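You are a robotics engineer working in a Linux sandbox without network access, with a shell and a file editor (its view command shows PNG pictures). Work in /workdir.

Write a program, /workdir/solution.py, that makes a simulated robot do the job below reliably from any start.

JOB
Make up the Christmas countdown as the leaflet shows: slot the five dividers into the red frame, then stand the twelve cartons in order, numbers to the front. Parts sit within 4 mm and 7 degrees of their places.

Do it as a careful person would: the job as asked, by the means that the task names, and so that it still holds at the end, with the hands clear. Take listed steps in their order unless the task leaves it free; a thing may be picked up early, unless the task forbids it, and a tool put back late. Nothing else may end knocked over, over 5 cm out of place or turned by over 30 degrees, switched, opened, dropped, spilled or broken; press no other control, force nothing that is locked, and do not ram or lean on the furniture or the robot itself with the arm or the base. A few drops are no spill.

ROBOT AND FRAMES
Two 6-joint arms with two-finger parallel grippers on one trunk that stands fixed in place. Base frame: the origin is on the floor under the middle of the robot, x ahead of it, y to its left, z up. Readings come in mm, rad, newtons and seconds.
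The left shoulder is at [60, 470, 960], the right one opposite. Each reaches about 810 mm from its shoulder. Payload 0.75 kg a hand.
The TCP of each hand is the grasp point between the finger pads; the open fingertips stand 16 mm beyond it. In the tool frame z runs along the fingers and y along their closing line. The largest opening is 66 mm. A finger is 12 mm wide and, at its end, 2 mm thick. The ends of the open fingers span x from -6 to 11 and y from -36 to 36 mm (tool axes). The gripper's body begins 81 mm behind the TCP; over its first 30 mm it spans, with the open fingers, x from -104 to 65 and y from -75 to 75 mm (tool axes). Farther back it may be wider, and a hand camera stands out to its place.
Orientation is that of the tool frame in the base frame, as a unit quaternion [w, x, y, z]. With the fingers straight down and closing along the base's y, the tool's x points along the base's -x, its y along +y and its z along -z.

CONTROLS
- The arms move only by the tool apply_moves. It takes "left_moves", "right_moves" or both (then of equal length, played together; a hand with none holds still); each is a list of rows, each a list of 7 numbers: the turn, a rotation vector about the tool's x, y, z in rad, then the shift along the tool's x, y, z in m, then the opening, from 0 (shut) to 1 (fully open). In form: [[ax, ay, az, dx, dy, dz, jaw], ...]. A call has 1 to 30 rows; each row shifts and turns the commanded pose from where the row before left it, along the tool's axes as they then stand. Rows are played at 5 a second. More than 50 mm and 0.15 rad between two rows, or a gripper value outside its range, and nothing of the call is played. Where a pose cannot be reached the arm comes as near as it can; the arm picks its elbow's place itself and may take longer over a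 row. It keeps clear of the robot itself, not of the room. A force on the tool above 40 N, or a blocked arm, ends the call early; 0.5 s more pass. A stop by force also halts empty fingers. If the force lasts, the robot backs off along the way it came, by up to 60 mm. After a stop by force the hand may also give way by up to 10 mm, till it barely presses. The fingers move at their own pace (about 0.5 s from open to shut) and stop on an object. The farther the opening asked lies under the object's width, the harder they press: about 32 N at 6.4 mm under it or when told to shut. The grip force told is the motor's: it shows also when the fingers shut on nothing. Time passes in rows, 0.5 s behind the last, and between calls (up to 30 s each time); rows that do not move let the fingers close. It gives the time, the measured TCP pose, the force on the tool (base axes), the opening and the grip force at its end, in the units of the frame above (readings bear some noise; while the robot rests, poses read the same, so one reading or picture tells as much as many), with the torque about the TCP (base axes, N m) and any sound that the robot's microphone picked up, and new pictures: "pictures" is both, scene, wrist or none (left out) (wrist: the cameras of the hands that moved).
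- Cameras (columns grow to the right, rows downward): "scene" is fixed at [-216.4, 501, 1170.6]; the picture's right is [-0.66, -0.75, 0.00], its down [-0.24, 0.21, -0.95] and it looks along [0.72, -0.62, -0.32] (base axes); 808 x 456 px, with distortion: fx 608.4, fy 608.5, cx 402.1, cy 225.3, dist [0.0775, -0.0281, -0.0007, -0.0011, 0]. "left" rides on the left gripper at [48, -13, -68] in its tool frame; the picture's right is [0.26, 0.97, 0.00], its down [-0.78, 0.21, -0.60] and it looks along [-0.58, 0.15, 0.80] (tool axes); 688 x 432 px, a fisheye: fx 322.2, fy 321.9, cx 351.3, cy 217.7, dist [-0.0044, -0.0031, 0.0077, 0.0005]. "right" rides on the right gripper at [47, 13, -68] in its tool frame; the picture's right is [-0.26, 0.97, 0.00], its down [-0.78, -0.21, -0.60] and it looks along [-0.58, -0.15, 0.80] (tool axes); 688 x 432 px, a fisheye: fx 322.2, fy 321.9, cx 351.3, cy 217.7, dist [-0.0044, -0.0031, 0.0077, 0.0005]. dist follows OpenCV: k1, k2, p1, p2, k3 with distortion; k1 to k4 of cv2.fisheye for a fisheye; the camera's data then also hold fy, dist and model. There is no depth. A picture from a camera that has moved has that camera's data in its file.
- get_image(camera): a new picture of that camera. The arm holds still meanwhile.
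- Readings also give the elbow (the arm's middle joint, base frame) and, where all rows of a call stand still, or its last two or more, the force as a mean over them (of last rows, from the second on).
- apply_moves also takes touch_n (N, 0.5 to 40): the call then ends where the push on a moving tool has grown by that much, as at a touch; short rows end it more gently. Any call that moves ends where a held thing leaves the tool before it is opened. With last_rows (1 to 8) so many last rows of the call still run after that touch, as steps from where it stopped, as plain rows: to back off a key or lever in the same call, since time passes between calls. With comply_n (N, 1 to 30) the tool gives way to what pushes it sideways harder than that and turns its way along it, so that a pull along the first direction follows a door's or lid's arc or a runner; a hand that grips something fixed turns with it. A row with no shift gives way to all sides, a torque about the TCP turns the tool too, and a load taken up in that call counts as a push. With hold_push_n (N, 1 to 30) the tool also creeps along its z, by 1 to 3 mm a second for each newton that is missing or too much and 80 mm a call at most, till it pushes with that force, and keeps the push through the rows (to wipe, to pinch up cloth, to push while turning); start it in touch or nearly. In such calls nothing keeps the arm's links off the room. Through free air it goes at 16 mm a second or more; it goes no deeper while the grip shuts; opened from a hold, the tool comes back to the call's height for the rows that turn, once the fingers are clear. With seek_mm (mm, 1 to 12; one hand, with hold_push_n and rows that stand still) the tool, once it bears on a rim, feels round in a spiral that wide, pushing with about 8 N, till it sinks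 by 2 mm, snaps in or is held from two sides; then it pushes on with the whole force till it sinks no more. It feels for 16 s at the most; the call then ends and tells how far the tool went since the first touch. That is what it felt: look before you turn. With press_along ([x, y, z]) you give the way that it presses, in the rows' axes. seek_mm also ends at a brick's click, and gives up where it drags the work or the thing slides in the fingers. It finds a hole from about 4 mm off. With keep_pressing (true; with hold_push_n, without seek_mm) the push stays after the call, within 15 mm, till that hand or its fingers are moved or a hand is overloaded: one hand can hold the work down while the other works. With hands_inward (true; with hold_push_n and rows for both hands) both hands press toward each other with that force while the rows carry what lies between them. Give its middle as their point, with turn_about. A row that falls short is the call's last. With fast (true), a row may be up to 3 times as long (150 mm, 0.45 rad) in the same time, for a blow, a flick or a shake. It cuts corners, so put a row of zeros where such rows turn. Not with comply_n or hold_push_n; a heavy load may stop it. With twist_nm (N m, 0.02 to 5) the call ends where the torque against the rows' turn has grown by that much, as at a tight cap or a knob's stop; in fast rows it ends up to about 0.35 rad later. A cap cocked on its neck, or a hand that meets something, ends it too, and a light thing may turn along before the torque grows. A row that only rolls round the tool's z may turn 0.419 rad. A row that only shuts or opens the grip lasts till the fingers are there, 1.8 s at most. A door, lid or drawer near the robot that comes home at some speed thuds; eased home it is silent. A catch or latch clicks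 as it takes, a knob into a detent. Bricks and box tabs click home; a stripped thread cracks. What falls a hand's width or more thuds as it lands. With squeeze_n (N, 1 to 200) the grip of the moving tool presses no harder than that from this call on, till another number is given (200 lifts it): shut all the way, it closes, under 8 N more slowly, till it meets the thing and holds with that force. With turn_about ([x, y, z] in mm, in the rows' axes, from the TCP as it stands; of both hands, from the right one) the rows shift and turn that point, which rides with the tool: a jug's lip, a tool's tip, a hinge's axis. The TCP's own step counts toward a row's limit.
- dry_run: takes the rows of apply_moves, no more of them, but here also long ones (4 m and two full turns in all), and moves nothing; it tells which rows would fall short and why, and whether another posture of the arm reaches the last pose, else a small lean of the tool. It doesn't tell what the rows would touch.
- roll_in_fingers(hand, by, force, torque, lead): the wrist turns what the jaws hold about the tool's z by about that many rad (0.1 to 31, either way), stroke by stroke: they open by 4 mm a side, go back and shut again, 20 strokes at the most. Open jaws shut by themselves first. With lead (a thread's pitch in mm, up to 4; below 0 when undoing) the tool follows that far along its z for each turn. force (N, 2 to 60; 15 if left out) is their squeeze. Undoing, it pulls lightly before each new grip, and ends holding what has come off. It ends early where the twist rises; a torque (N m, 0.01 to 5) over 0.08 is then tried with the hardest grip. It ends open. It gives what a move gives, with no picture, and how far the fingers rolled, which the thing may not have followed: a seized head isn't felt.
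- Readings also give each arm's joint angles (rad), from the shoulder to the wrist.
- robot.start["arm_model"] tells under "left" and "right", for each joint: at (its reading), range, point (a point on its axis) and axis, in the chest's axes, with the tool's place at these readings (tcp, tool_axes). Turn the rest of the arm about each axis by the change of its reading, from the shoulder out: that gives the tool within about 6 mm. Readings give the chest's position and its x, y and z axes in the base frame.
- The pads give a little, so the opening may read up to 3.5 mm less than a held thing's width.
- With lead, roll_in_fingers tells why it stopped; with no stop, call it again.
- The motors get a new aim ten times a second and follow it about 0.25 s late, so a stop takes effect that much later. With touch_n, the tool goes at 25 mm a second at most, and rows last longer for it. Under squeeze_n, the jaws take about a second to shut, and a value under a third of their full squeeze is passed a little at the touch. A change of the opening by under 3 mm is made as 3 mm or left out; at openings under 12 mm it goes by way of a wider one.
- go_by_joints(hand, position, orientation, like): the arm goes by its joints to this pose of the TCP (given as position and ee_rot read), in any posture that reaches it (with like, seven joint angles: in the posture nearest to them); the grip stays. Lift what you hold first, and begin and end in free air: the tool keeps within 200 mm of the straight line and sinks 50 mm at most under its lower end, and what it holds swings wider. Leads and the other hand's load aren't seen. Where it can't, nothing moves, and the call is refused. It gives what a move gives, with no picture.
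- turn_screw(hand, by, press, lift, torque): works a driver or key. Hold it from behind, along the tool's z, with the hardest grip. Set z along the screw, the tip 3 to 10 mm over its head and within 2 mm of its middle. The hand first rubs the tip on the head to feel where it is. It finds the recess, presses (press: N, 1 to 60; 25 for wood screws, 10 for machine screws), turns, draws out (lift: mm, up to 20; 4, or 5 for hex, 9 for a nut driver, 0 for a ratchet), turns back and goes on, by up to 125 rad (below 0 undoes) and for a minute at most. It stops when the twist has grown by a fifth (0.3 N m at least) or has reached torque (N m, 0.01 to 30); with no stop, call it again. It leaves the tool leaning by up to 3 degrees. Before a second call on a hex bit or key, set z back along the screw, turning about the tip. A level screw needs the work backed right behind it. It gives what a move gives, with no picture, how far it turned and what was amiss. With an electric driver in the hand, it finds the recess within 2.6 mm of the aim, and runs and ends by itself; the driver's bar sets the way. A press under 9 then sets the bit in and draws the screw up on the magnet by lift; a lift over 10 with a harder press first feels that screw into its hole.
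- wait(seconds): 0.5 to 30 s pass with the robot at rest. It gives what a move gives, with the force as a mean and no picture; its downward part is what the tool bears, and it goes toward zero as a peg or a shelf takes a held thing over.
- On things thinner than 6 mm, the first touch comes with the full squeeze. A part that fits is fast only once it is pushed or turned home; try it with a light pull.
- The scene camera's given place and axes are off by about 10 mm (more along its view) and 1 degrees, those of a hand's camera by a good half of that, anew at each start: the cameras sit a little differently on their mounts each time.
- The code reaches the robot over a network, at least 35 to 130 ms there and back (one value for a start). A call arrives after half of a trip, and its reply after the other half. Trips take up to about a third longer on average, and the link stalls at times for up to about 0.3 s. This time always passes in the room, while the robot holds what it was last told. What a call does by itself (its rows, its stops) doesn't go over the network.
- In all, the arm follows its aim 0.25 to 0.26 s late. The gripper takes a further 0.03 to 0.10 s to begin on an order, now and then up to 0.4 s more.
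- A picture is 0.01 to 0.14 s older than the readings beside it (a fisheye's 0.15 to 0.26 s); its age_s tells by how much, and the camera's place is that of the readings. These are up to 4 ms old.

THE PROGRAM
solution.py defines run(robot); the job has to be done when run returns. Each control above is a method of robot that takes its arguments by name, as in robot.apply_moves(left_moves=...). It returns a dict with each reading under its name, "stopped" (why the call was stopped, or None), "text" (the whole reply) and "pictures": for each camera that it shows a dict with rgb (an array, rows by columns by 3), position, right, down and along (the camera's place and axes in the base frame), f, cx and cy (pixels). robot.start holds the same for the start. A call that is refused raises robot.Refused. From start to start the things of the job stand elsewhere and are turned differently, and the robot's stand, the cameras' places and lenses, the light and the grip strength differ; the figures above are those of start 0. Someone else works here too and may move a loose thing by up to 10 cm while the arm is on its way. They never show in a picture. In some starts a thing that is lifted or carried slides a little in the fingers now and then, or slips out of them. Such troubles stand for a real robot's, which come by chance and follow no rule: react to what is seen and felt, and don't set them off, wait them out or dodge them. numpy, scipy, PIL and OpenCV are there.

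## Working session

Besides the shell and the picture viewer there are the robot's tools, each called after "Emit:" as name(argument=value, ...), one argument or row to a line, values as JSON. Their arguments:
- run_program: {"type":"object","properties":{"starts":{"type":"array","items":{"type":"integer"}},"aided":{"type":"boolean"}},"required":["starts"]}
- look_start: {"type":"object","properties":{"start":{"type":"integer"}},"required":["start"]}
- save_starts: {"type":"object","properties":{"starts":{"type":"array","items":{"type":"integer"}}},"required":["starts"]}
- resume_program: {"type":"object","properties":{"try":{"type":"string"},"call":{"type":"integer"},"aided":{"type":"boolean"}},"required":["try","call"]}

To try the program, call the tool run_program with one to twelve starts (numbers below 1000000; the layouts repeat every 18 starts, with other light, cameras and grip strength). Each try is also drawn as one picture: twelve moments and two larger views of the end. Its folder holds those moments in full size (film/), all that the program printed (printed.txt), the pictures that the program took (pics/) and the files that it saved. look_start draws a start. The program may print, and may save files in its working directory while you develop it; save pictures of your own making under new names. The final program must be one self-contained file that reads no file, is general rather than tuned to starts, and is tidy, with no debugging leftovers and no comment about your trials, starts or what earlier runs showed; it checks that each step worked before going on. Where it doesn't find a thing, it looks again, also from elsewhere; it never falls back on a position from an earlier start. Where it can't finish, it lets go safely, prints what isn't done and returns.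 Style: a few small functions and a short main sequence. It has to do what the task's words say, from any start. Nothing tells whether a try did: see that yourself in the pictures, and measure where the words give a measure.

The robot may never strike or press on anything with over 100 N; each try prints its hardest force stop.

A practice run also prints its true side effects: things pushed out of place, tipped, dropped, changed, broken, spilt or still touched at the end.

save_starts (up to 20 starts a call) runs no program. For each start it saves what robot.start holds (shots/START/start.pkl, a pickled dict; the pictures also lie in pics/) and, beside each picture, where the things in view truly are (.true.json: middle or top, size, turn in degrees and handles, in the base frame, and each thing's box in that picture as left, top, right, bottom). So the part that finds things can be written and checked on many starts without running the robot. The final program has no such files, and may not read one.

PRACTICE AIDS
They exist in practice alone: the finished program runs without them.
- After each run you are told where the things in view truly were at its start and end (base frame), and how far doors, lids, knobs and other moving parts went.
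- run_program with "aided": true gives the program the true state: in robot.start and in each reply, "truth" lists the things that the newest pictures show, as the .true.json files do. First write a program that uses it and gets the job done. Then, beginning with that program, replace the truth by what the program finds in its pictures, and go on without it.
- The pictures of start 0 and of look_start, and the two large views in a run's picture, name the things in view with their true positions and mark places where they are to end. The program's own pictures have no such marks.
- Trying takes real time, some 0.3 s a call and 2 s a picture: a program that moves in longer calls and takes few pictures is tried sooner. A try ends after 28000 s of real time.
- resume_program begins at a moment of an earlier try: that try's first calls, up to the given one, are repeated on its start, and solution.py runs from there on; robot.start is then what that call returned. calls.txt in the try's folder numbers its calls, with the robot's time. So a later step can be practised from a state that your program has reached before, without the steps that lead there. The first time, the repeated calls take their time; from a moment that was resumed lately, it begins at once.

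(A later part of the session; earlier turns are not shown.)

```bash
cd /workdir && wc -l dev/main.py && sed -n 1,420p dev/main.py
```

```text
1056 dev/main.py
"""Make up the Christmas countdown: five dividers into the red frame, then twelve cartons in order.

Poses are 4x4 matrices in millimetres. The kit's axes have their origin on the mat under the middle
of the frame, x away from the robot and z up. Everything is found by fitting edge models to the
pictures of the hand cameras; the frame is the landmark by which the arms are calibrated.
"""
import collections
import functools
import itertools

import cv2
import numpy as np
from numpy.linalg import inv, norm, solve
from scipy.linalg import block_diag
from scipy.ndimage import gaussian_filter1d
from scipy.optimize import linear_sum_assignment
from scipy.spatial import ConvexHull, cKDTree
from scipy.spatial.transform import Rotation

RANDOM = np.random.default_rng(0)


# ---------------------------------------------------------------- poses

def pose(turn=(0, 0, 0), shift=(0, 0, 0)):
    matrix = np.eye(4)
    matrix[:3, :3] = cv2.Rodrigues(np.array(turn, float))[0]
    matrix[:3, 3] = shift
    return matrix


def step(change):
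    """The pose made by a rotation vector and a shift."""
    return pose(change[:3], change[3:])


def gap(start, end):
    """The rotation vector and shift from one pose to another, in the first one's axes."""
    between = inv(start) @ end
    return np.r_[cv2.Rodrigues(between[:3, :3])[0].ravel(), between[:3, 3]]


def carry(place, points):
    return np.asarray(points) @ place[:3, :3].T + place[:3, 3]


def standing(x, y, z=0, yaw=0):
    return pose((0, 0, np.radians(yaw)), (x, y, z))


def raised(place, height):
    return pose(shift=(0, 0, height)) @ place


def spread(tilt, yaw, across, up):
    """A pose's covariance, from its standard deviations in degrees and millimetres."""
    return np.diag(np.r_[np.radians([tilt, tilt, yaw]), across, across, up] ** 2)


def about(point, doubt):
    """A pose's covariance whose turns are about a point, as one about the origin."""
    lever = np.eye(6)
    lever[3:, :3] = np.cross(np.eye(3), point)
    return lever @ doubt @ lever.T


def slopes(function, at):
    """The derivative of a vector function."""
    here = function(at)
    return np.transpose([(function(at + change) - here) / 1e-4 for change in 1e-4 * np.eye(len(at))])


DOWN = pose((0, np.pi, 0))


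# ---------------------------------------------------------------- shapes

class Shape:
    """Points along a body's edges and the convex lumps that it fills. A solid is two matching loops."""

    def __init__(self, solids, lines=(), spacing=2.5):
        self.lumps = [np.vstack(solid) for solid in solids]
        self.planes = [np.unique(ConvexHull(lump).equations.round(5), axis=0) for lump in self.lumps]
        lines = list(lines)
        for first, second in solids:
            lines += [*ring(first), *ring(second), *zip(first, second)]
        points, ways = [], []
        for start, end in np.array(lines, float):
            count = max(1, int(norm(end - start) / spacing))
            points += [start + (end - start) * (k + .5) / count for k in range(count)]
            ways += [(end - start) / norm(end - start)] * count
        self.points, self.ways = np.array(points), np.array(ways)

    def blocks(self, place, margin):
        """The planes that bound the lumps when the body is at this place."""
        return [(planes - (0, 0, 0, margin)) @ inv(place) for planes in self.planes]


def ring(loop):
    return zip(loop, np.roll(loop, 1, axis=0))


def loop_at(x, outline):
    return np.array([(x, y, z) for y, z in outline], float)


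def plate(outline, half=1.5):
    return loop_at(-half, outline), loop_at(half, outline)


def box(x, y, z):
    return [loop_at(side, [(y[0], z[0]), (y[0], z[1]), (y[1], z[1]), (y[1], z[0])]) for side in x]


def crosswise(solid):
    return [loop[:, [1, 0, 2]] for loop in solid]


def notches(places, rim, root, flare=1.6):
    side = np.array([(1.9 + flare, rim), (1.9, rim + 2.7 * np.sign(root - rim)), (1.9, root)])
    return [corner + (place, 0) for place in places for corner in [*side * (-1, 1), *side[::-1]]]


def frame_shape():
    def walls(half, away, places):
        def outline(end, floor):
            return [(-end, floor), (-end, 29), *notches(places, 29, 16), (end, 29), (end, floor)]
        return [(loop_at(side * away, outline(half, 0)), loop_at(side * (away - 3.1), outline(half - 3.1, 3)))
                for side in (-1, 1)]
    corners = np.array([(-1, -1, 1), (-1, 1, 1), (1, 1, 1), (1, -1, 1)])
    floor = corners * (64.6, 85.6, 0), corners * (61.5, 82.5, 3)
    return Shape([*walls(85.6, 64.6, (-42, 0, 42)), *map(crosswise, walls(64.6, 85.6, (-21, 21))), floor])


def divider_shape(half, upper, lower):
    end = np.array([(half, 26), (half, 13.2), (half - 8.2, 13.2), (half - 8.2, 2), (half - 10.2, 0)])
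    bottom = notches(lower, 0, 13.2, flare=.5)[::-1]
    return Shape([plate([*notches(upper, 26, 12.5), *end, *bottom, *end[::-1] * (-1, 1)])])


def on_roof(side, down, along):
    """Points on one face of a carton's roof, by their distance from the ridge and from the middle."""
    return np.c_[side * (1.5 + .7625 * down), along, 46 - .647 * down]


def carton_shape():
    body = plate([(1.5, 46), (18, 32), (18, 0), (-18, 0), (-18, 32), (-1.5, 46)], 18)
    turns = np.linspace(0, 2 * np.pi, 24, endpoint=False)
    discs = [line for side in (-1, 1) for line in ring(on_roof(side, 11 + 10.7 * np.cos(turns), 10.7 * np.sin(turns)))]
    return Shape([crosswise(body), box((-1.5, 1.5), (-18, 18), (46, 58))], discs)


@functools.cache
def hand_shape(width):
    """The fingers at an opening, the gripper's body and the two camera housings, in the tool's axes."""
    tip = np.array([(-.6, 0, 16), (9.3, 0, 16), (9.3, 2, 16), (-.6, 2, 16)])
    root = np.array([(-26, 7, -53), (21.5, 5.5, -40), (20.8, 27.3, -42), (-20, 27, -42)])
    finger = [(tip, root), box((-26, 28.5), (6, 28), (-90, -44))]
    fingers = [[(loop + (0, width / 2, 0)) * (1, side, 1) for loop in solid] for solid in finger for side in (-1, 1)]
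    body = [box((-36, 36), (-78, 78), (-110, -72)), box((46, 68), (-28, 28), (-100, -74)),
            box((-116, -60), (-32, 32), (-138, -86))]
    return Shape(fingers + body, spacing=5)


def finger_edges(width):
    """The sharp edges of the fingers, by which a camera learns where it sits."""
    lines = np.array([[(-.6, 0, 16), (-19.5, 5.2, -35.8)], [(-.6, 0, 16), (9.3, 0, 16)],
                      [(9.2, 2.1, 16), (17.9, 21, -27.5)]]) + (0, width / 2, 0)
    return Shape([], [*lines, *lines * (1, -1, 1)], spacing=1.5)


FRAME, CARTON = frame_shape(), carton_shape()
LONG, SHORT = divider_shape(90, (-42, 0, 42), ()), divider_shape(69, (), (-21, 21))
FRAME_HULL = Shape([box((-64.6, 64.6), (-85.6, 85.6), (0, 29))])
STAND = Shape([box((-9.6, -2), (-18, 18), (0, 8.4)), box((2, 9.6), (-18, 18), (0, 8.4))])
FINGERTIP = np.array([4.3, 0, 16])
RIM, FLOOR, FRAME_AREA = 29, 3, 23000


# ---------------------------------------------------------------- fitting shapes to a picture

# The share of a shape's edges that a picture bears out, its pose, and that pose's covariance.
Fit = collections.namedtuple("Fit", "quality place doubt")


class View:
    """A fisheye picture with the camera's pose in the kit's axes and the fingers that block it."""

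    def __init__(self, picture, camera, fingers):
        self.image = cv2.GaussianBlur(picture["rgb"].astype(np.float32), (0, 0), .6)
        self.focal = np.array([picture["f"], picture["fy"]])
        self.centre = np.array([picture["cx"], picture["cy"]])
        self.lens = np.r_[picture["dist"][::-1], 1]
        self.camera, self.fingers = camera, fingers
        self.grain = 6 * np.median(((self.image[::5, 152:-150] - self.image[::5, 150:-152]) ** 2).sum(2)) + 10

    def pixels(self, points):
        radius = np.hypot(points[..., :1], points[..., 1:2]) + 1e-9
        angle = np.minimum(np.arctan2(radius, points[..., 2:]), 1.5)
        return points[..., :2] * (angle * np.polyval(self.lens, angle ** 2) / radius) * self.focal + self.centre

    def rays(self, pixels):
        """Directions through pixels, without the lens's slight distortion."""
        flat = (pixels - self.centre) / self.focal
        angle = norm(flat, axis=-1, keepdims=True)
        return np.concatenate([flat * np.sinc(angle / np.pi), np.cos(angle)], axis=-1)

    def inside(self, pixels):
        size = np.array(self.image.shape[1::-1])
        return ((pixels > 3) & (pixels < size - 4)).all(-1) & (norm(pixels - size / 2, axis=-1) < 335)

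    def colours(self, pixels, blend=cv2.INTER_CUBIC):
        return cv2.remap(self.image, pixels.astype(np.float32), None, blend, borderMode=cv2.BORDER_REPLICATE)

    def clear(self):
        """A coarse mask of the pixels that show the table's side of the fingers."""
        rows, columns = self.image.shape[:2]
        pixels = np.stack(np.meshgrid(np.arange(0, columns, 4), np.arange(0, rows, 4)), -1)
        blocked = hidden(200 * self.rays(pixels).reshape(-1, 3), self.fingers).reshape(pixels.shape[:2])
        return cv2.erode((self.inside(pixels) & ~blocked).astype(np.float32), np.ones((3, 3)))


def hidden(points, blocks):
    """Which points, in a camera's axes, lie behind one of the convex blocks."""
    behind = np.zeros(len(points), bool)
    for planes in blocks:
        rate = planes[:, :3] @ points.T + 1e-9
        crossing = -planes[:, 3:] / rate
        behind |= np.where(rate < 0, crossing, 0).max(0) < np.where(rate < 0, 1, crossing).min(0)
    return behind


def visible_edges(view, shape, place, blocks):
    """Pixels and normals of a shape's visible edges, and how a change of its pose moves them."""
    points = carry(place, shape.points)
    pixels = view.pixels(points)
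    slope = np.stack([100 * (view.pixels(points + .01 * axis) - pixels) for axis in place[:3, :3].T], -1)
    along = np.einsum("nij,nj->ni", slope, shape.ways)
    length = norm(along, axis=1)
    keep = np.flatnonzero(view.inside(pixels) & (length * norm(points, axis=1) > .35 * view.focal[0]))
    keep = keep[~hidden(points[keep], blocks + shape.blocks(place, -.25))]
    normals = along[keep, ::-1] * (1, -1) / length[keep, None]
    pull = np.einsum("ni,nij->nj", normals, slope[keep])
    return pixels[keep], normals, np.c_[np.cross(shape.points[keep], pull), pull]


def contrast(view, pixels, normals, offsets):
    """The relative change of colour across each edge point, at offsets along its normal."""
    offsets = np.r_[2 * offsets[0] - offsets[1], offsets, 2 * offsets[-1] - offsets[-2]]
    spots = pixels[:, None] + offsets[:, None] * normals[:, None]
    along = normals[:, None, ::-1] * (1, -1)
    colour = sum(view.colours(spots + k * along) for k in (-1, 0, 1)) / 3
    change = norm(colour[:, 2:] - colour[:, :-2], axis=2) / (offsets[2] - offsets[0])
    return change / (colour[:, 1:-1].mean(2) + 25)


def search(score, doubt, rounds, tries):
    """The best of random tries that close in on the highest score(tries, round)."""
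    best = np.zeros(len(doubt))
    for number in range(rounds):
        batch = RANDOM.multivariate_normal(best, doubt, tries)
        top = batch[np.argsort(-score(batch, number))[:30]]
        best, doubt = top[:5].mean(0), 1.3 * np.cov(top.T)
    return best


def scatter(effect, doubt):
    """By how many pixels a pose's doubt moves the edges."""
    return np.sqrt(((effect @ doubt) * effect).sum() / (len(effect) + 1))


def narrowed(effect, doubt, pixels):
    """A pose's doubt once its edges are known to lie within so many pixels."""
    return inv(inv(doubt) + 6 * effect.T @ effect / ((len(effect) + 1) * pixels ** 2))


def rough_fit(view, shape, place, doubt, blocks):
    """Move a shape, within its doubt, to where its edges lie on the most contrast."""
    for _ in range(3):
        pixels, normals, effect = visible_edges(view, shape, place, blocks)
        reach = int(min(40, 2.5 * scatter(effect, doubt)))
        if reach < 3 or len(pixels) < 20:
            break
        some = RANDOM.permutation(len(pixels))[:350]
        strength = contrast(view, pixels[some], normals[some], np.arange(-reach - 3., reach + 4))
        strength = strength ** 2 / (strength ** 2 + .06 ** 2)
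        strength -= gaussian_filter1d(strength, 6)
        strength[:, [0, -1]] = 0
        blurs, rows = np.geomspace(max(1, reach / 9), .7, 5), np.arange(len(some))

        def score(batch, number):
            columns = np.rint(batch @ effect[some].T + reach + 3).astype(int).clip(0, 2 * reach + 6)
            return gaussian_filter1d(strength, blurs[number])[rows, columns].mean(1)

        place, doubt = place @ step(search(score, doubt, 5, 60 * reach + 200)), narrowed(effect, doubt, reach / 8)
    return place


def red_patch(view):
    """Rays through the clear part of a view, and which of them meet its largest red patch."""
    hue, saturation, _ = cv2.split(cv2.cvtColor(view.image[::4, ::4], cv2.COLOR_RGB2HSV))
    red = (abs((hue + 190) % 360 - 180) < 22) & (saturation > .45) & (view.clear > 0)
    _, labels, stats, _ = cv2.connectedComponentsWithStats(red.astype(np.uint8))
    largest = labels == np.r_[0, stats[1:, cv2.CC_STAT_AREA]].argmax()
    return view.rays(4 * np.argwhere(view.clear > 0)[::3, ::-1]), (largest & red)[view.clear > 0][::3]


def colour_fit(view, place, doubt):
    """Move the frame, within its doubt, till its outline covers the red patch."""
    rays, patch = red_patch(view)

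    def score(batch, _):
        return np.array([(hidden(2000 * rays, FRAME_HULL.blocks(place @ step(change), 0)) == patch).mean()
                         - 1e-4 * change @ solve(doubt, change) for change in batch])

    return place @ step(search(score, doubt, 9, 250))


def nearest_edges(view, pixels, normals, reach):
    """How far along its normal each point finds an edge, and how clear that edge is."""
    offsets = np.arange(-reach - .5, reach + .6, .5)
    strength = contrast(view, pixels, normals, offsets)
    before, middle, after = strength[:, :-2], strength[:, 1:-1], strength[:, 2:]
    merit = (middle > before) * (middle >= after) * np.sqrt(middle) * np.exp(-1.4 * (offsets[1:-1] / reach) ** 2)
    best = np.arange(len(pixels)), merit.argmax(1)
    between = .25 * (before - after)[best] / np.minimum((before - 2 * middle + after)[best], -1e-9)
    found = merit[best] > 0
    return np.where(found, offsets[best[1] + 1] + between, reach), found * np.minimum(middle[best] / .1, 1)


def crowded(pixels, normals):
    """Which edge points have a parallel edge too close by to be told apart."""
    pairs = cKDTree(pixels).query_pairs(6, output_type="ndarray")
    first, second = pairs.T
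    apart = abs(((pixels[first] - pixels[second]) * normals[first]).sum(1))
    parallel = abs((normals[first] * normals[second]).sum(1)) > .9
    return np.isin(np.arange(len(pixels)), pairs[parallel & (apart > .5) & (apart < 3)])


def agreement(view, pixels, normals):
    """From 0 to 1, how plainly the picture has an edge of the right direction at each point."""
    across, along = (((view.colours((pixels + way)[None]) - view.colours((pixels - way)[None]))[0] ** 2).sum(1)
                     for way in (normals, normals[:, ::-1] * (1, -1)))
    return ((across - 2 * along) / (across + along + view.grain)).clip(0)


def fine_fit(view, shape, place, guess, doubt, blocks):
    """Settle a roughly placed shape on the nearest edges."""
    for reach in (3, 2, 1.5):
        pixels, normals, effect = visible_edges(view, shape, place, blocks)
        if len(pixels) < 20:
            return Fit(0, guess, doubt)
        offsets, clarity = nearest_edges(view, pixels, normals, reach)
        plain = np.where(crowded(pixels, normals), .15, 1)
        trust = clarity * plain * min(1, 300 / len(pixels))
        change, moved = np.zeros(6), gap(guess, place)
        for _ in range(5):
            weighted = effect.T * trust / (1 + (3 * (offsets - effect @ change) / reach) ** 2)
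            left = inv(weighted @ effect + inv(doubt))
            change = left @ (weighted @ offsets - solve(doubt, moved))
        place = place @ step(change)
    met = agreement(view, pixels + normals * offsets[:, None], normals) * (abs(offsets - effect @ change) < .8)
    ways = effect[:, 3:] / norm(effect[:, 3:], axis=1, keepdims=True)
    weighted = ways.T * plain
    quality = np.trace(solve(weighted @ ways + np.eye(3), weighted * met @ ways)) / 3
    DEV["drawn"] = DEV.get("drawn", {}); DEV["drawn"][quality] = ((pixels + normals * (effect @ change)[:, None]).astype(np.float32), met.astype(np.float16)), met @ plain / (plain.sum() + 5)  #dev
    return Fit(quality, place, left)


def fit(view, shape, guess, doubt, blocks):
    """Fit a shape's pose in the camera's axes: the best of up to three tries."""
    fits, effect = [], visible_edges(view, shape, guess, blocks)[2]
    for _ in range(3):
        place, left = guess, doubt
        if shape is FRAME and scatter(effect, doubt) > 4:
            place, left = colour_fit(view, guess, doubt), narrowed(effect, doubt, 3)
        fits.append(fine_fit(view, shape, rough_fit(view, shape, place, left, blocks), guess, doubt, blocks))
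        if fits[-1].quality > .6 or scatter(effect, doubt) < 1.2:
            break
    record(view, fits)  #dev
    return max(fits, key=lambda found: found.quality)


# ---------------------------------------------------------------- finding things

CELL = 2
GROUND = np.stack(np.meshgrid(np.arange(-300, 180, CELL), np.arange(-470, 470, CELL), 0, indexing="ij"),
                  -1)[:, :, 0].astype(np.float32)


def level_edges(views, height):
    """Where the views agree on a level edge at this height: complex numbers of twice its direction."""
    total, weights = 0, .02
    for view in views:
        points = carry(inv(view.camera).astype(np.float32), GROUND + np.float32([0, 0, height]))
        pixels = view.pixels(points).astype(np.float32)
        weight = cv2.remap(view.clear, pixels / 4, None, cv2.INTER_NEAREST) * (200 / norm(points, axis=2)) ** 4
        colour = np.log(view.colours(pixels, cv2.INTER_LINEAR) + 25)
        way = cv2.Sobel(colour, -1, 1, 0) - 1j * cv2.Sobel(colour, -1, 0, 1)
        total = total + weight * (way ** 2).sum(2) / ((abs(way) ** 2).sum(2) + .3)
        weights = weights + weight
    edges = (total / weights).astype(np.complex64)
    return cv2.GaussianBlur(edges.real, (0, 0), .7) + 1j * cv2.GaussianBlur(edges.imag, (0, 0), .7)


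def likely_places(edges_at, shape, count):
    """The poses on the mat at which a shape's level edges find the most support, the best first."""
    level = np.flatnonzero(abs(shape.ways[:, 2]) < .01)
    level = level[::len(level) // 60]
    yaws = np.arange(-90, 90, 2 if shape is not CARTON else 10)
    best, best_yaw = np.full(GROUND.shape[:2], -1.), np.zeros(GROUND.shape[:2])
    for yaw in yaws:
        turn, support = standing(0, 0, 0, yaw), 0
        for (x, y, z), way in zip(carry(turn, shape.points[level]), carry(turn, shape.ways[level])):
            agreement = (edges_at(round(z)) * complex(way[0], -way[1]) ** 2).real
            support = support + np.roll(agreement, (-round(x / CELL), -round(y / CELL)), (0, 1))
        best_yaw[support > best] = yaw
        best = np.maximum(best, support)
    best[(abs(GROUND[..., :2]) < (75, 96)).all(2)] = -1
```

```bash
cd /workdir && sed -n 420,760p dev/main.py
```

```text
    best[(abs(GROUND[..., :2]) < (75, 96)).all(2)] = -1
    for _ in range(count):
        top = np.unravel_index(best.argmax(), best.shape)
        place = standing(*GROUND[top], best_yaw[top])
        place_score = best[top] / len(level)  #dev
        DEV["support"] = place_score  #dev
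        yield place
        best[(abs(carry(inv(place), GROUND)[..., :2]) < (24, 6 + shape.points[:, 1].max())).all(2)] = -1


def paint(view, place, blocks):
    """The colour of a carton's roof as a logarithm of its share of the white disc's, or None."""
    side = np.sign(inv(place)[0, 3] + 1e-9)
    turns = np.linspace(0, 2 * np.pi, 20, endpoint=False)
    disc = on_roof(side, 11 + 8.7 * np.cos(turns), 8.7 * np.sin(turns))
    roof = on_roof(side, np.repeat([4, 8, 12, 16, 19], 2), np.tile([-14.5, 14.5], 5))
    samples = []
    for points in carry(place, disc), carry(place, roof):
        pixels = view.pixels(points)
        seen = view.inside(pixels) & ~hidden(points, blocks)
        if seen.mean() < .4:
            return None
        samples.append(view.colours(pixels[None, seen])[0].clip(1))
    return np.log(np.median(samples[1], axis=0) / np.percentile(samples[0], 70, axis=0))


# The leaflet's cartons 1 to 12 and the colours of their roofs, as paint() gives them.
PAINTS = {"red": (-.29, -1.47, -1.28), "cream": (-.07, -.13, -.3), "green": (-1.2, -.62, -1.03),
          "pink": (-.12, -.54, -.35), "teal": (-1.43, -.56, -.54), "gold": (-.3, -.5, -1.2),
          "white": (-.04, -.04, -.04), "blue": (-1.47, -1.01, -.46), "orange": (-.12, -.68, -1.42),
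          "purple": (-.78, -1.15, -.54), "brown": (-.53, -.91, -1.32), "grey": (-.55, -.52, -.43)}


# ---------------------------------------------------------------- the arms

LINKS = [(2, (0, 0, 0)), (1, (0, 0, 0)), (1, (59.5, 0, 300)), (2, (0, 0, 300)), (1, (0, 0, 0)), (2, (0, 0, 0))]
UPPER_ARM, ELBOW_SET, FOREARM, HAND = np.hypot(59.5, 300), np.arctan2(59.5, 300), 300, 200
REACH, SHOULDER_END = 599, 1.19
JOINT_RANGE = np.array([(-2.5, -1.2, .3, -1.8, .3, -2.95), (2.5, 1.4, 2.9, 1.8, 2.15, 2.95)])
MOUNTS = {"left": pose((-.5438, -.4181, 1.2638), (47.5, -12.9, -68.4)),
          "right": pose((-.4478, -.5825, 1.7594), (47.8, 12.7, -67.1))}
FRICTION = np.array([1.5, 13, 7.3, 3.5, 3, 3.5]) / 1000
# An arm's errors: the base's pose, the joints' offsets and gains, the camera's mount and a local rest.
ERROR_SPREAD = np.r_[.01, .01, .1, 30, 30, 30, [.03] * 5, .05, .003, .02, .02, .02, .02, .003,
                     [.015] * 3, [6] * 3, [.002] * 3, [.6] * 3]


def forward(joints):
    """The tool's pose in the shoulder's axes."""
    place = np.eye(4)
    for angle, (axis, offset) in zip(joints, LINKS):
        place = place @ pose(np.eye(3)[axis] * angle, offset)
    return place @ pose(shift=(0, 0, HAND))


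def backward(tool):
    """The joint angles, elbow up, that bring the tool as near as they can to a pose."""
    wrist = carry(tool, (0, 0, -HAND))
    bend = np.arccos(min(1, (wrist @ wrist - UPPER_ARM ** 2 - FOREARM ** 2) / (2 * UPPER_ARM * FOREARM)))
    waist = np.arctan2(wrist[1], wrist[0])
    slant = np.arctan2(norm(wrist[:2]), wrist[2]) - np.arctan2(FOREARM * np.sin(bend), UPPER_ARM + FOREARM * np.cos(bend))
    rest = (pose((0, 0, waist)) @ pose((0, slant + bend, 0))).T @ tool
    return np.array([waist, slant - ELBOW_SET, bend + ELBOW_SET, np.arctan2(rest[1, 2], rest[0, 2]),
                     np.arccos(rest[2, 2]), np.arctan2(rest[2, 1], -rest[2, 0])])


def stretch(first, last, pace):
    """Joint angles from the first to the last, starting and ending gently, at most so many millimetres apart."""
    for count in itertools.count(2):
        stops = first + np.outer(.5 - .5 * np.cos(np.linspace(0, np.pi, count)), last - first)
        rows = np.array([gap(*pair) for pair in itertools.pairwise(map(forward, stops))])
        if norm(rows[:, :3], axis=1).max() < .14 and norm(rows[:, 3:], axis=1).max() < pace:
            return list(stops)


class Interrupted(Exception):
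    """Something is not as it was believed to be."""


class Arm:
    """One arm: what its readings mean in the kit's axes, and moves that make up for its joints' friction."""

    def __init__(self, robot, side):
        self.robot, self.side, self.sign = robot, side, 1 if side == "left" else -1
        self.shoulder = pose(shift=np.add(robot.start["chest position"], (60, 470 * self.sign, 0)))
        self.base = self.shoulder
        self.errors, self.doubt = np.zeros(len(ERROR_SPREAD)), np.diag(ERROR_SPREAD ** 2)
        self.fingers, self.finger_doubt = inv(MOUNTS[side]), spread(.4, .4, 5, 6)
        self.ways, self.bias, self.opening = np.zeros(6), np.zeros(4), 66
        self.home = self.seen_at = backward(pose(shift=(240, 0, 70)) @ DOWN)
        self.restart(self.home, robot.start)

    def restart(self, joints, reply):
        """Go to these joints by an absolute order, so that the rows to come start from a known command."""
        tool = self.shoulder @ forward(joints)
        orientation = np.roll(Rotation.from_matrix(tool[:3, :3]).as_quat(), 1)
        self.read(self.robot.go_by_joints(hand=self.side, position=tool[:3, 3].tolist(), orientation=orientation.tolist(),
                                          like=reply[self.side + "_joint angles"]))
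        self.command = self.aim = joints

    def read(self, reply):
        turn = Rotation.from_quat(np.roll(reply[self.side + "_ee_rot"], -1)).as_rotvec()
        self.joints = backward(inv(self.shoulder) @ pose(turn, reply[self.side + "_position"]))
        self.width, self.reply = reply[self.side + "_width"], reply

    def camera(self, joints=None, errors=None):
        """The hand camera's true pose at these joint readings."""
        joints = self.joints if joints is None else joints
        base, offsets, gains, mount, rest = (self.errors if errors is None else errors).reshape(5, 6)
        true = joints + offsets + gains * (joints - (0, .5, 1.4, 0, 1, 0))
        return step(base) @ self.base @ forward(true) @ MOUNTS[self.side] @ step(mount + rest)

    def tool(self, joints=None):
        return self.camera(joints) @ self.fingers

    def reach(self, tool, pivot=None):
        """Joints for a true tool pose, tilted about the pivot as far as the arm's length demands."""
        pivot = tool[:3, 3] if pivot is None else pivot
        base, error = step(self.errors[:6]) @ self.base, np.eye(4)
        for _ in range(4):
            wrist = carry(tool @ inv(error), (0, 0, -HAND))
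            out = wrist - base[:3, 3]
            under = max(0, np.arccos(out @ base[:3, 2] / norm(out)) - SHOULDER_END - ELBOW_SET)
            excess = norm(out) - min(REACH, (UPPER_ARM + FOREARM) * np.cos(under))
            if excess > 0:
                axis = np.cross(out / norm(out), wrist - pivot) * (1, 1, 0)
                tool = pose(axis / norm(axis) * min(.3, excess / norm(axis)), pivot) @ pose(shift=-pivot) @ tool
            joints = backward(inv(base) @ tool @ inv(error))
            error = inv(base @ forward(joints)) @ self.tool(joints)
        return joints

    def calibrate(self, view, frame, blocks):
        """Correct the arm's errors and the frame's pose by the frame in a view. Gives how well it was seen."""
        keep = np.r_[np.ones(24), np.full(6, np.exp(-norm(self.joints - self.seen_at) / .25))]
        self.errors, self.seen_at = self.errors * keep, self.joints
        self.doubt = self.doubt * np.outer(keep, keep) + np.diag((1 - keep ** 2) * ERROR_SPREAD ** 2)

        def frame_from(start):
            return lambda state: gap(start, inv(self.camera(errors=state[:-6])) @ frame.place @ step(state[-6:]))

        guess, state = inv(self.camera()) @ frame.place, np.r_[self.errors, np.zeros(6)]
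        effect = slopes(frame_from(guess), state)
        for widening in (1, 9):
            before = widening * block_diag(self.doubt, frame.doubt)
            doubt = effect @ before @ effect.T
            quality, found, left = fit(view, FRAME, guess, doubt, blocks)
            note("frame", self.side, widening, round(quality, 2), np.degrees(gap(inv(guess), inv(found))[:3]), gap(inv(guess), inv(found))[3:], "sd", np.sqrt(np.diag(doubt))[3:], np.sqrt(np.diag(left))[3:], "at", gap(np.eye(4), frame.place)[2:5] * (57.3, 1, 1))  #dev
            if quality > .4 + .01 * widening:
                gain = before @ effect.T @ inv(doubt)
                for _ in range(3):
                    state = state - gain @ frame_from(found)(state)
                after = before - gain @ (doubt - left) @ gain.T
                self.errors, self.doubt = state[:-6], after[:-6, :-6]
                frame.place, frame.doubt = frame.place @ step(state[-6:]), after[-6:, -6:]
                break
        view.camera = self.camera()
        return quality

    def find_fingers(self, view):
        quality, found, left = fit(view, finger_edges(self.width), self.fingers, self.finger_doubt, [])
        note("fingers", self.side, self.width, round(quality, 2), np.degrees(gap(inv(MOUNTS[self.side]), found)[:3]), gap(inv(MOUNTS[self.side]), found)[3:], np.sqrt(np.diag(left))[3:])  #dev
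        if quality > .5:
            self.fingers, self.finger_doubt = found, left + spread(.02, .02, .1, .1)
        view.fingers = self.finger_blocks()

    def finger_blocks(self):
        return hand_shape(round(self.width)).blocks(self.fingers, .8)[:4]

    def led(self, joints):
        """The command that brings the joints to these angles against friction and gravity."""
        sag = np.array([0, .019 + .026 * (norm(forward(joints)[:2, 3]) / 500 - 1), .003, 0, .005, 0])
        return joints + self.ways * FRICTION - sag

    def play(self, commands, **options):
        """Play a list of joint commands as rows."""
        rows = [(gap(*pair) / (1, 1, 1, 1000, 1000, 1000)).tolist() + [self.opening / 66]
                for pair in itertools.pairwise(map(forward, [self.command, *commands]))]
        reply = self.robot.apply_moves(**{self.side + "_moves": rows}, **options)
        self.read(reply)
        self.command = commands[-1]
        if reply["stopped"] or "out of reach" in reply["text"]:
            note("STOPPED", reply["stopped"], [line for line in reply["text"].splitlines() if ":" not in line[:22]])  #dev
            self.command = self.joints
            raise Interrupted(reply["stopped"] or "a pose was out of reach")
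        return reply

    def move(self, path, pace=45):
        """Go through the joint stops of a path, at most so many millimetres a row."""
        start, commands = self.joints, [self.command]
        for end in path:
            moving = abs(end - start) > 5e-4
            self.ways = np.where(moving, np.sign(end - start), self.ways)
            first, last = (np.where(moving, self.led(joints), commands[-1]) for joints in (start, end))
            start, commands = end, commands + stretch(first, last, pace)
        commands = commands[1:] + commands[-1:]
        for first in range(0, len(commands), 30):
            self.play(commands[first:first + 30])
        self.aim, self.bias = path[-1], np.zeros(4)

    def miss(self, pivot):
        """By how much the last move missed its aim at a point: x, y and z, and the yaw in degrees."""
        error = self.tool() @ inv(self.tool(self.aim))
        return np.r_[carry(error, pivot) - pivot, np.degrees(error[1, 0])]

    def ease(self, tool, pivot):
        """A short step on down to a tool pose. It keeps the joints' leads and makes up for the last miss."""
        miss = self.miss(pivot)
        self.bias -= .7 * miss * (abs(miss) > (.4, .4, 1.2, .4))
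        biased = standing(*pivot + self.bias[:3], self.bias[3]) @ pose(shift=-pivot) @ tool
        commands = stretch(self.command, self.led(self.reach(biased, pivot + self.bias[:3])), 4)
        reply = self.play(commands[1:] + commands[-1:])
        self.aim = self.reach(tool, pivot)
        note("   ease", pivot[2].round(1), self.miss(pivot).round(1), "bias", self.bias.round(1), "fz", reply[self.side + "_wrist_force"][2], "elbow %.2f" % self.joints[2], level=2)  #dev
        return self.miss(pivot)

    def grip(self, opening):
        self.opening = opening
        self.play([self.command] * 3)

    def picture(self):
        reply = self.play([self.command], pictures="wrist")
        return View(reply["pictures"][self.side], self.camera(), self.finger_blocks())


# ---------------------------------------------------------------- the table and what stands on it

class Thing:
    """A body and its believed pose. A part also has its slot, which is a pose in the frame's axes."""

    def __init__(self, name, shape, place=None, slot=None):
        self.name, self.shape, self.place, self.slot = name, shape, place, slot
        self.seated, self.doubt = False, np.zeros((6, 6))


class Relief:
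    """A height map of what the hand must keep clear of."""
    CORNER = np.array([-500, -800])

    def __init__(self, things):
        self.heights = np.zeros((420, 800), np.float32)
        lumps = [carry(thing.place, lump) for thing in things for lump in thing.shape.lumps]
        for lump in sorted(lumps, key=lambda corners: corners[:, 2].max()):
            outline = cv2.convexHull(np.rint((lump[:, :2] - self.CORNER) / CELL * 16).astype(np.int32)[:, ::-1])
            cv2.fillConvexPoly(self.heights, outline, lump[:, 2].max(), shift=4)
        for drop in (0, 4, 4, 4):
            self.heights = np.maximum(self.heights, cv2.dilate(self.heights, np.ones((3, 3))) - drop)

    def clearance(self, points):
        cells = np.rint((points[:, :2] - self.CORNER) / CELL).astype(int).clip(0, np.subtract(self.heights.shape, 1))
        return (points[:, 2] - self.heights[cells[:, 0], cells[:, 1]]).min()


def view_pose(aim, distance, yaw=0, lean=0):
    """A tool pose whose camera has a point of the table in clear view under the fingers."""
    return standing(*aim, yaw) @ pose((0, np.radians(-lean), 0)) @ DOWN @ pose(shift=(-15 + distance / 8, 0, -distance))


def pinch(shape, lean, along, depth=None):
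    """The tool's pose, in a thing's axes, on its upper edge; the hand leans along that edge."""
    depth = 9 - 5 * abs(np.sin(lean)) if depth is None else depth
    tip = standing(0, along, shape.points[:, 2].max() - depth, -90)
    return tip @ pose((0, -lean, 0)) @ DOWN @ pose(shift=-FINGERTIP)


PINCHES = {shape: [(np.radians(lean), along) for lean in (-30, -15, 0, 15, 25, 35, 42, 48, 54) for along in places]
           for shape, places in [(CARTON, (-9, 0, 9)), (LONG, (-21, 21)), (SHORT, (-8, 0, 8, 40))]}
# The heights of a part's foot at which it meets the frame's rim or a notch.
GATES = {CARTON: (RIM,), LONG: (RIM, 15.8), SHORT: (RIM, 15.8)}
# A way to hold a thing: its cost, the arm, the turn of the hand about the thing, and the pinch.
Hold = collections.namedtuple("Hold", "cost arm turn pinch")


class Bench:
    """The two arms and what is known of the things in front of them."""

    def __init__(self, robot):
        self.arms = [Arm(robot, "left"), Arm(robot, "right")]
        self.frame = Thing("frame", FRAME, np.eye(4))
        self.fixed, self.busy, self.held, self.in_hand = [self.frame], None, None, None
        self.parts = [Thing("long divider", LONG, slot=standing(x, 0, FLOOR)) for x in (21, -21)]
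        self.parts += [Thing("short divider", SHORT, slot=standing(0, y, FLOOR, 90)) for y in (42, 0, -42)]
        self.parts += [Thing(f"carton {k + 1} ({colour})", CARTON, slot=standing(42 - k // 4 * 42, 63 - k % 4 * 42, FLOOR))
                       for k, colour in enumerate(PAINTS)]

    def others(self, *left_out):
        return [thing for thing in self.fixed + self.parts if thing.place is not None and thing not in left_out]

    def blocks(self, view, *left_out):
        """All that can hide something in a view."""
        return view.fingers + [block for thing in self.others(*left_out)
                               for block in thing.shape.blocks(inv(view.camera) @ thing.place, .3)]

    def outline(self, arm, joints, opening):
        """Points on the hand and on what it holds."""
        points = carry(arm.tool(joints), hand_shape(opening).points)
        if self.held:
            return np.vstack([points, carry(arm.camera(joints) @ self.in_hand, self.held.shape.points)])
        return points

    def route(self, arm, joints):
        """Stops that lead up, over everything and down to the joints. The other arm makes way first."""
        if self.busy not in (None, arm):
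            self.busy.move(self.route(self.busy, self.busy.home))
        self.busy, relief = arm, Relief(self.others(self.held))
        for height in range(110, 300, 20):
            ends = [end if arm.tool(end)[2, 3] > height else arm.reach(raised(arm.tool(end), height - arm.tool(end)[2, 3]))
                    for end in (arm.joints, joints)]
            if min(relief.clearance(self.outline(arm, between, 66)) for between in np.linspace(*ends, 25)) > 12:
                break
        return [stop for last, stop in itertools.pairwise([arm.joints, *ends, joints]) if stop is not last]

    def look(self, arm, path=()):
        """Follow a path, take a picture, and correct by it the arm, the frame and the held thing's pose."""
        if path:
            arm.move(path)
        view = arm.picture()
        if self.held:
            self.see_held(view, arm)
        arm.calibrate(view, self.frame, self.blocks(view, self.frame))
        for part in self.parts:
            if part.seated:
                part.place = self.frame.place @ part.slot
        if self.held:
            self.held.place = view.camera @ self.in_hand
        keep(view)  #dev
        return view

    def see_held(self, view, arm):
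        """Find how the held thing sits in the fingers, between which it can slide and swivel."""
        tip = carry(inv(self.in_hand) @ arm.fingers, FINGERTIP)
        for widening in (1, 12):
            doubt = about(tip, np.diag([.08, .03, .03, .5, 2.5, 2.5]) ** 2 * (widening, 1, 1, 1, widening, widening))
            quality, found, left = fit(view, self.held.shape, self.in_hand, doubt, self.blocks(view, self.held))
            note("in hand", widening, round(quality, 2), np.degrees(gap(self.in_hand, found)[:3]), gap(self.in_hand, found)[3:], "sd", np.degrees(np.sqrt(np.diag(left))[:3]), np.sqrt(np.diag(left))[3:])  #dev
            if quality > (.3 if self.held.shape is CARTON else .2):
                self.in_hand = found
                break
        self.held.place = view.camera @ self.in_hand

    def see(self, view, thing, doubt, guess=None):
        """Fit a thing near its believed pose. Gives the pose found and how well it fits."""
```

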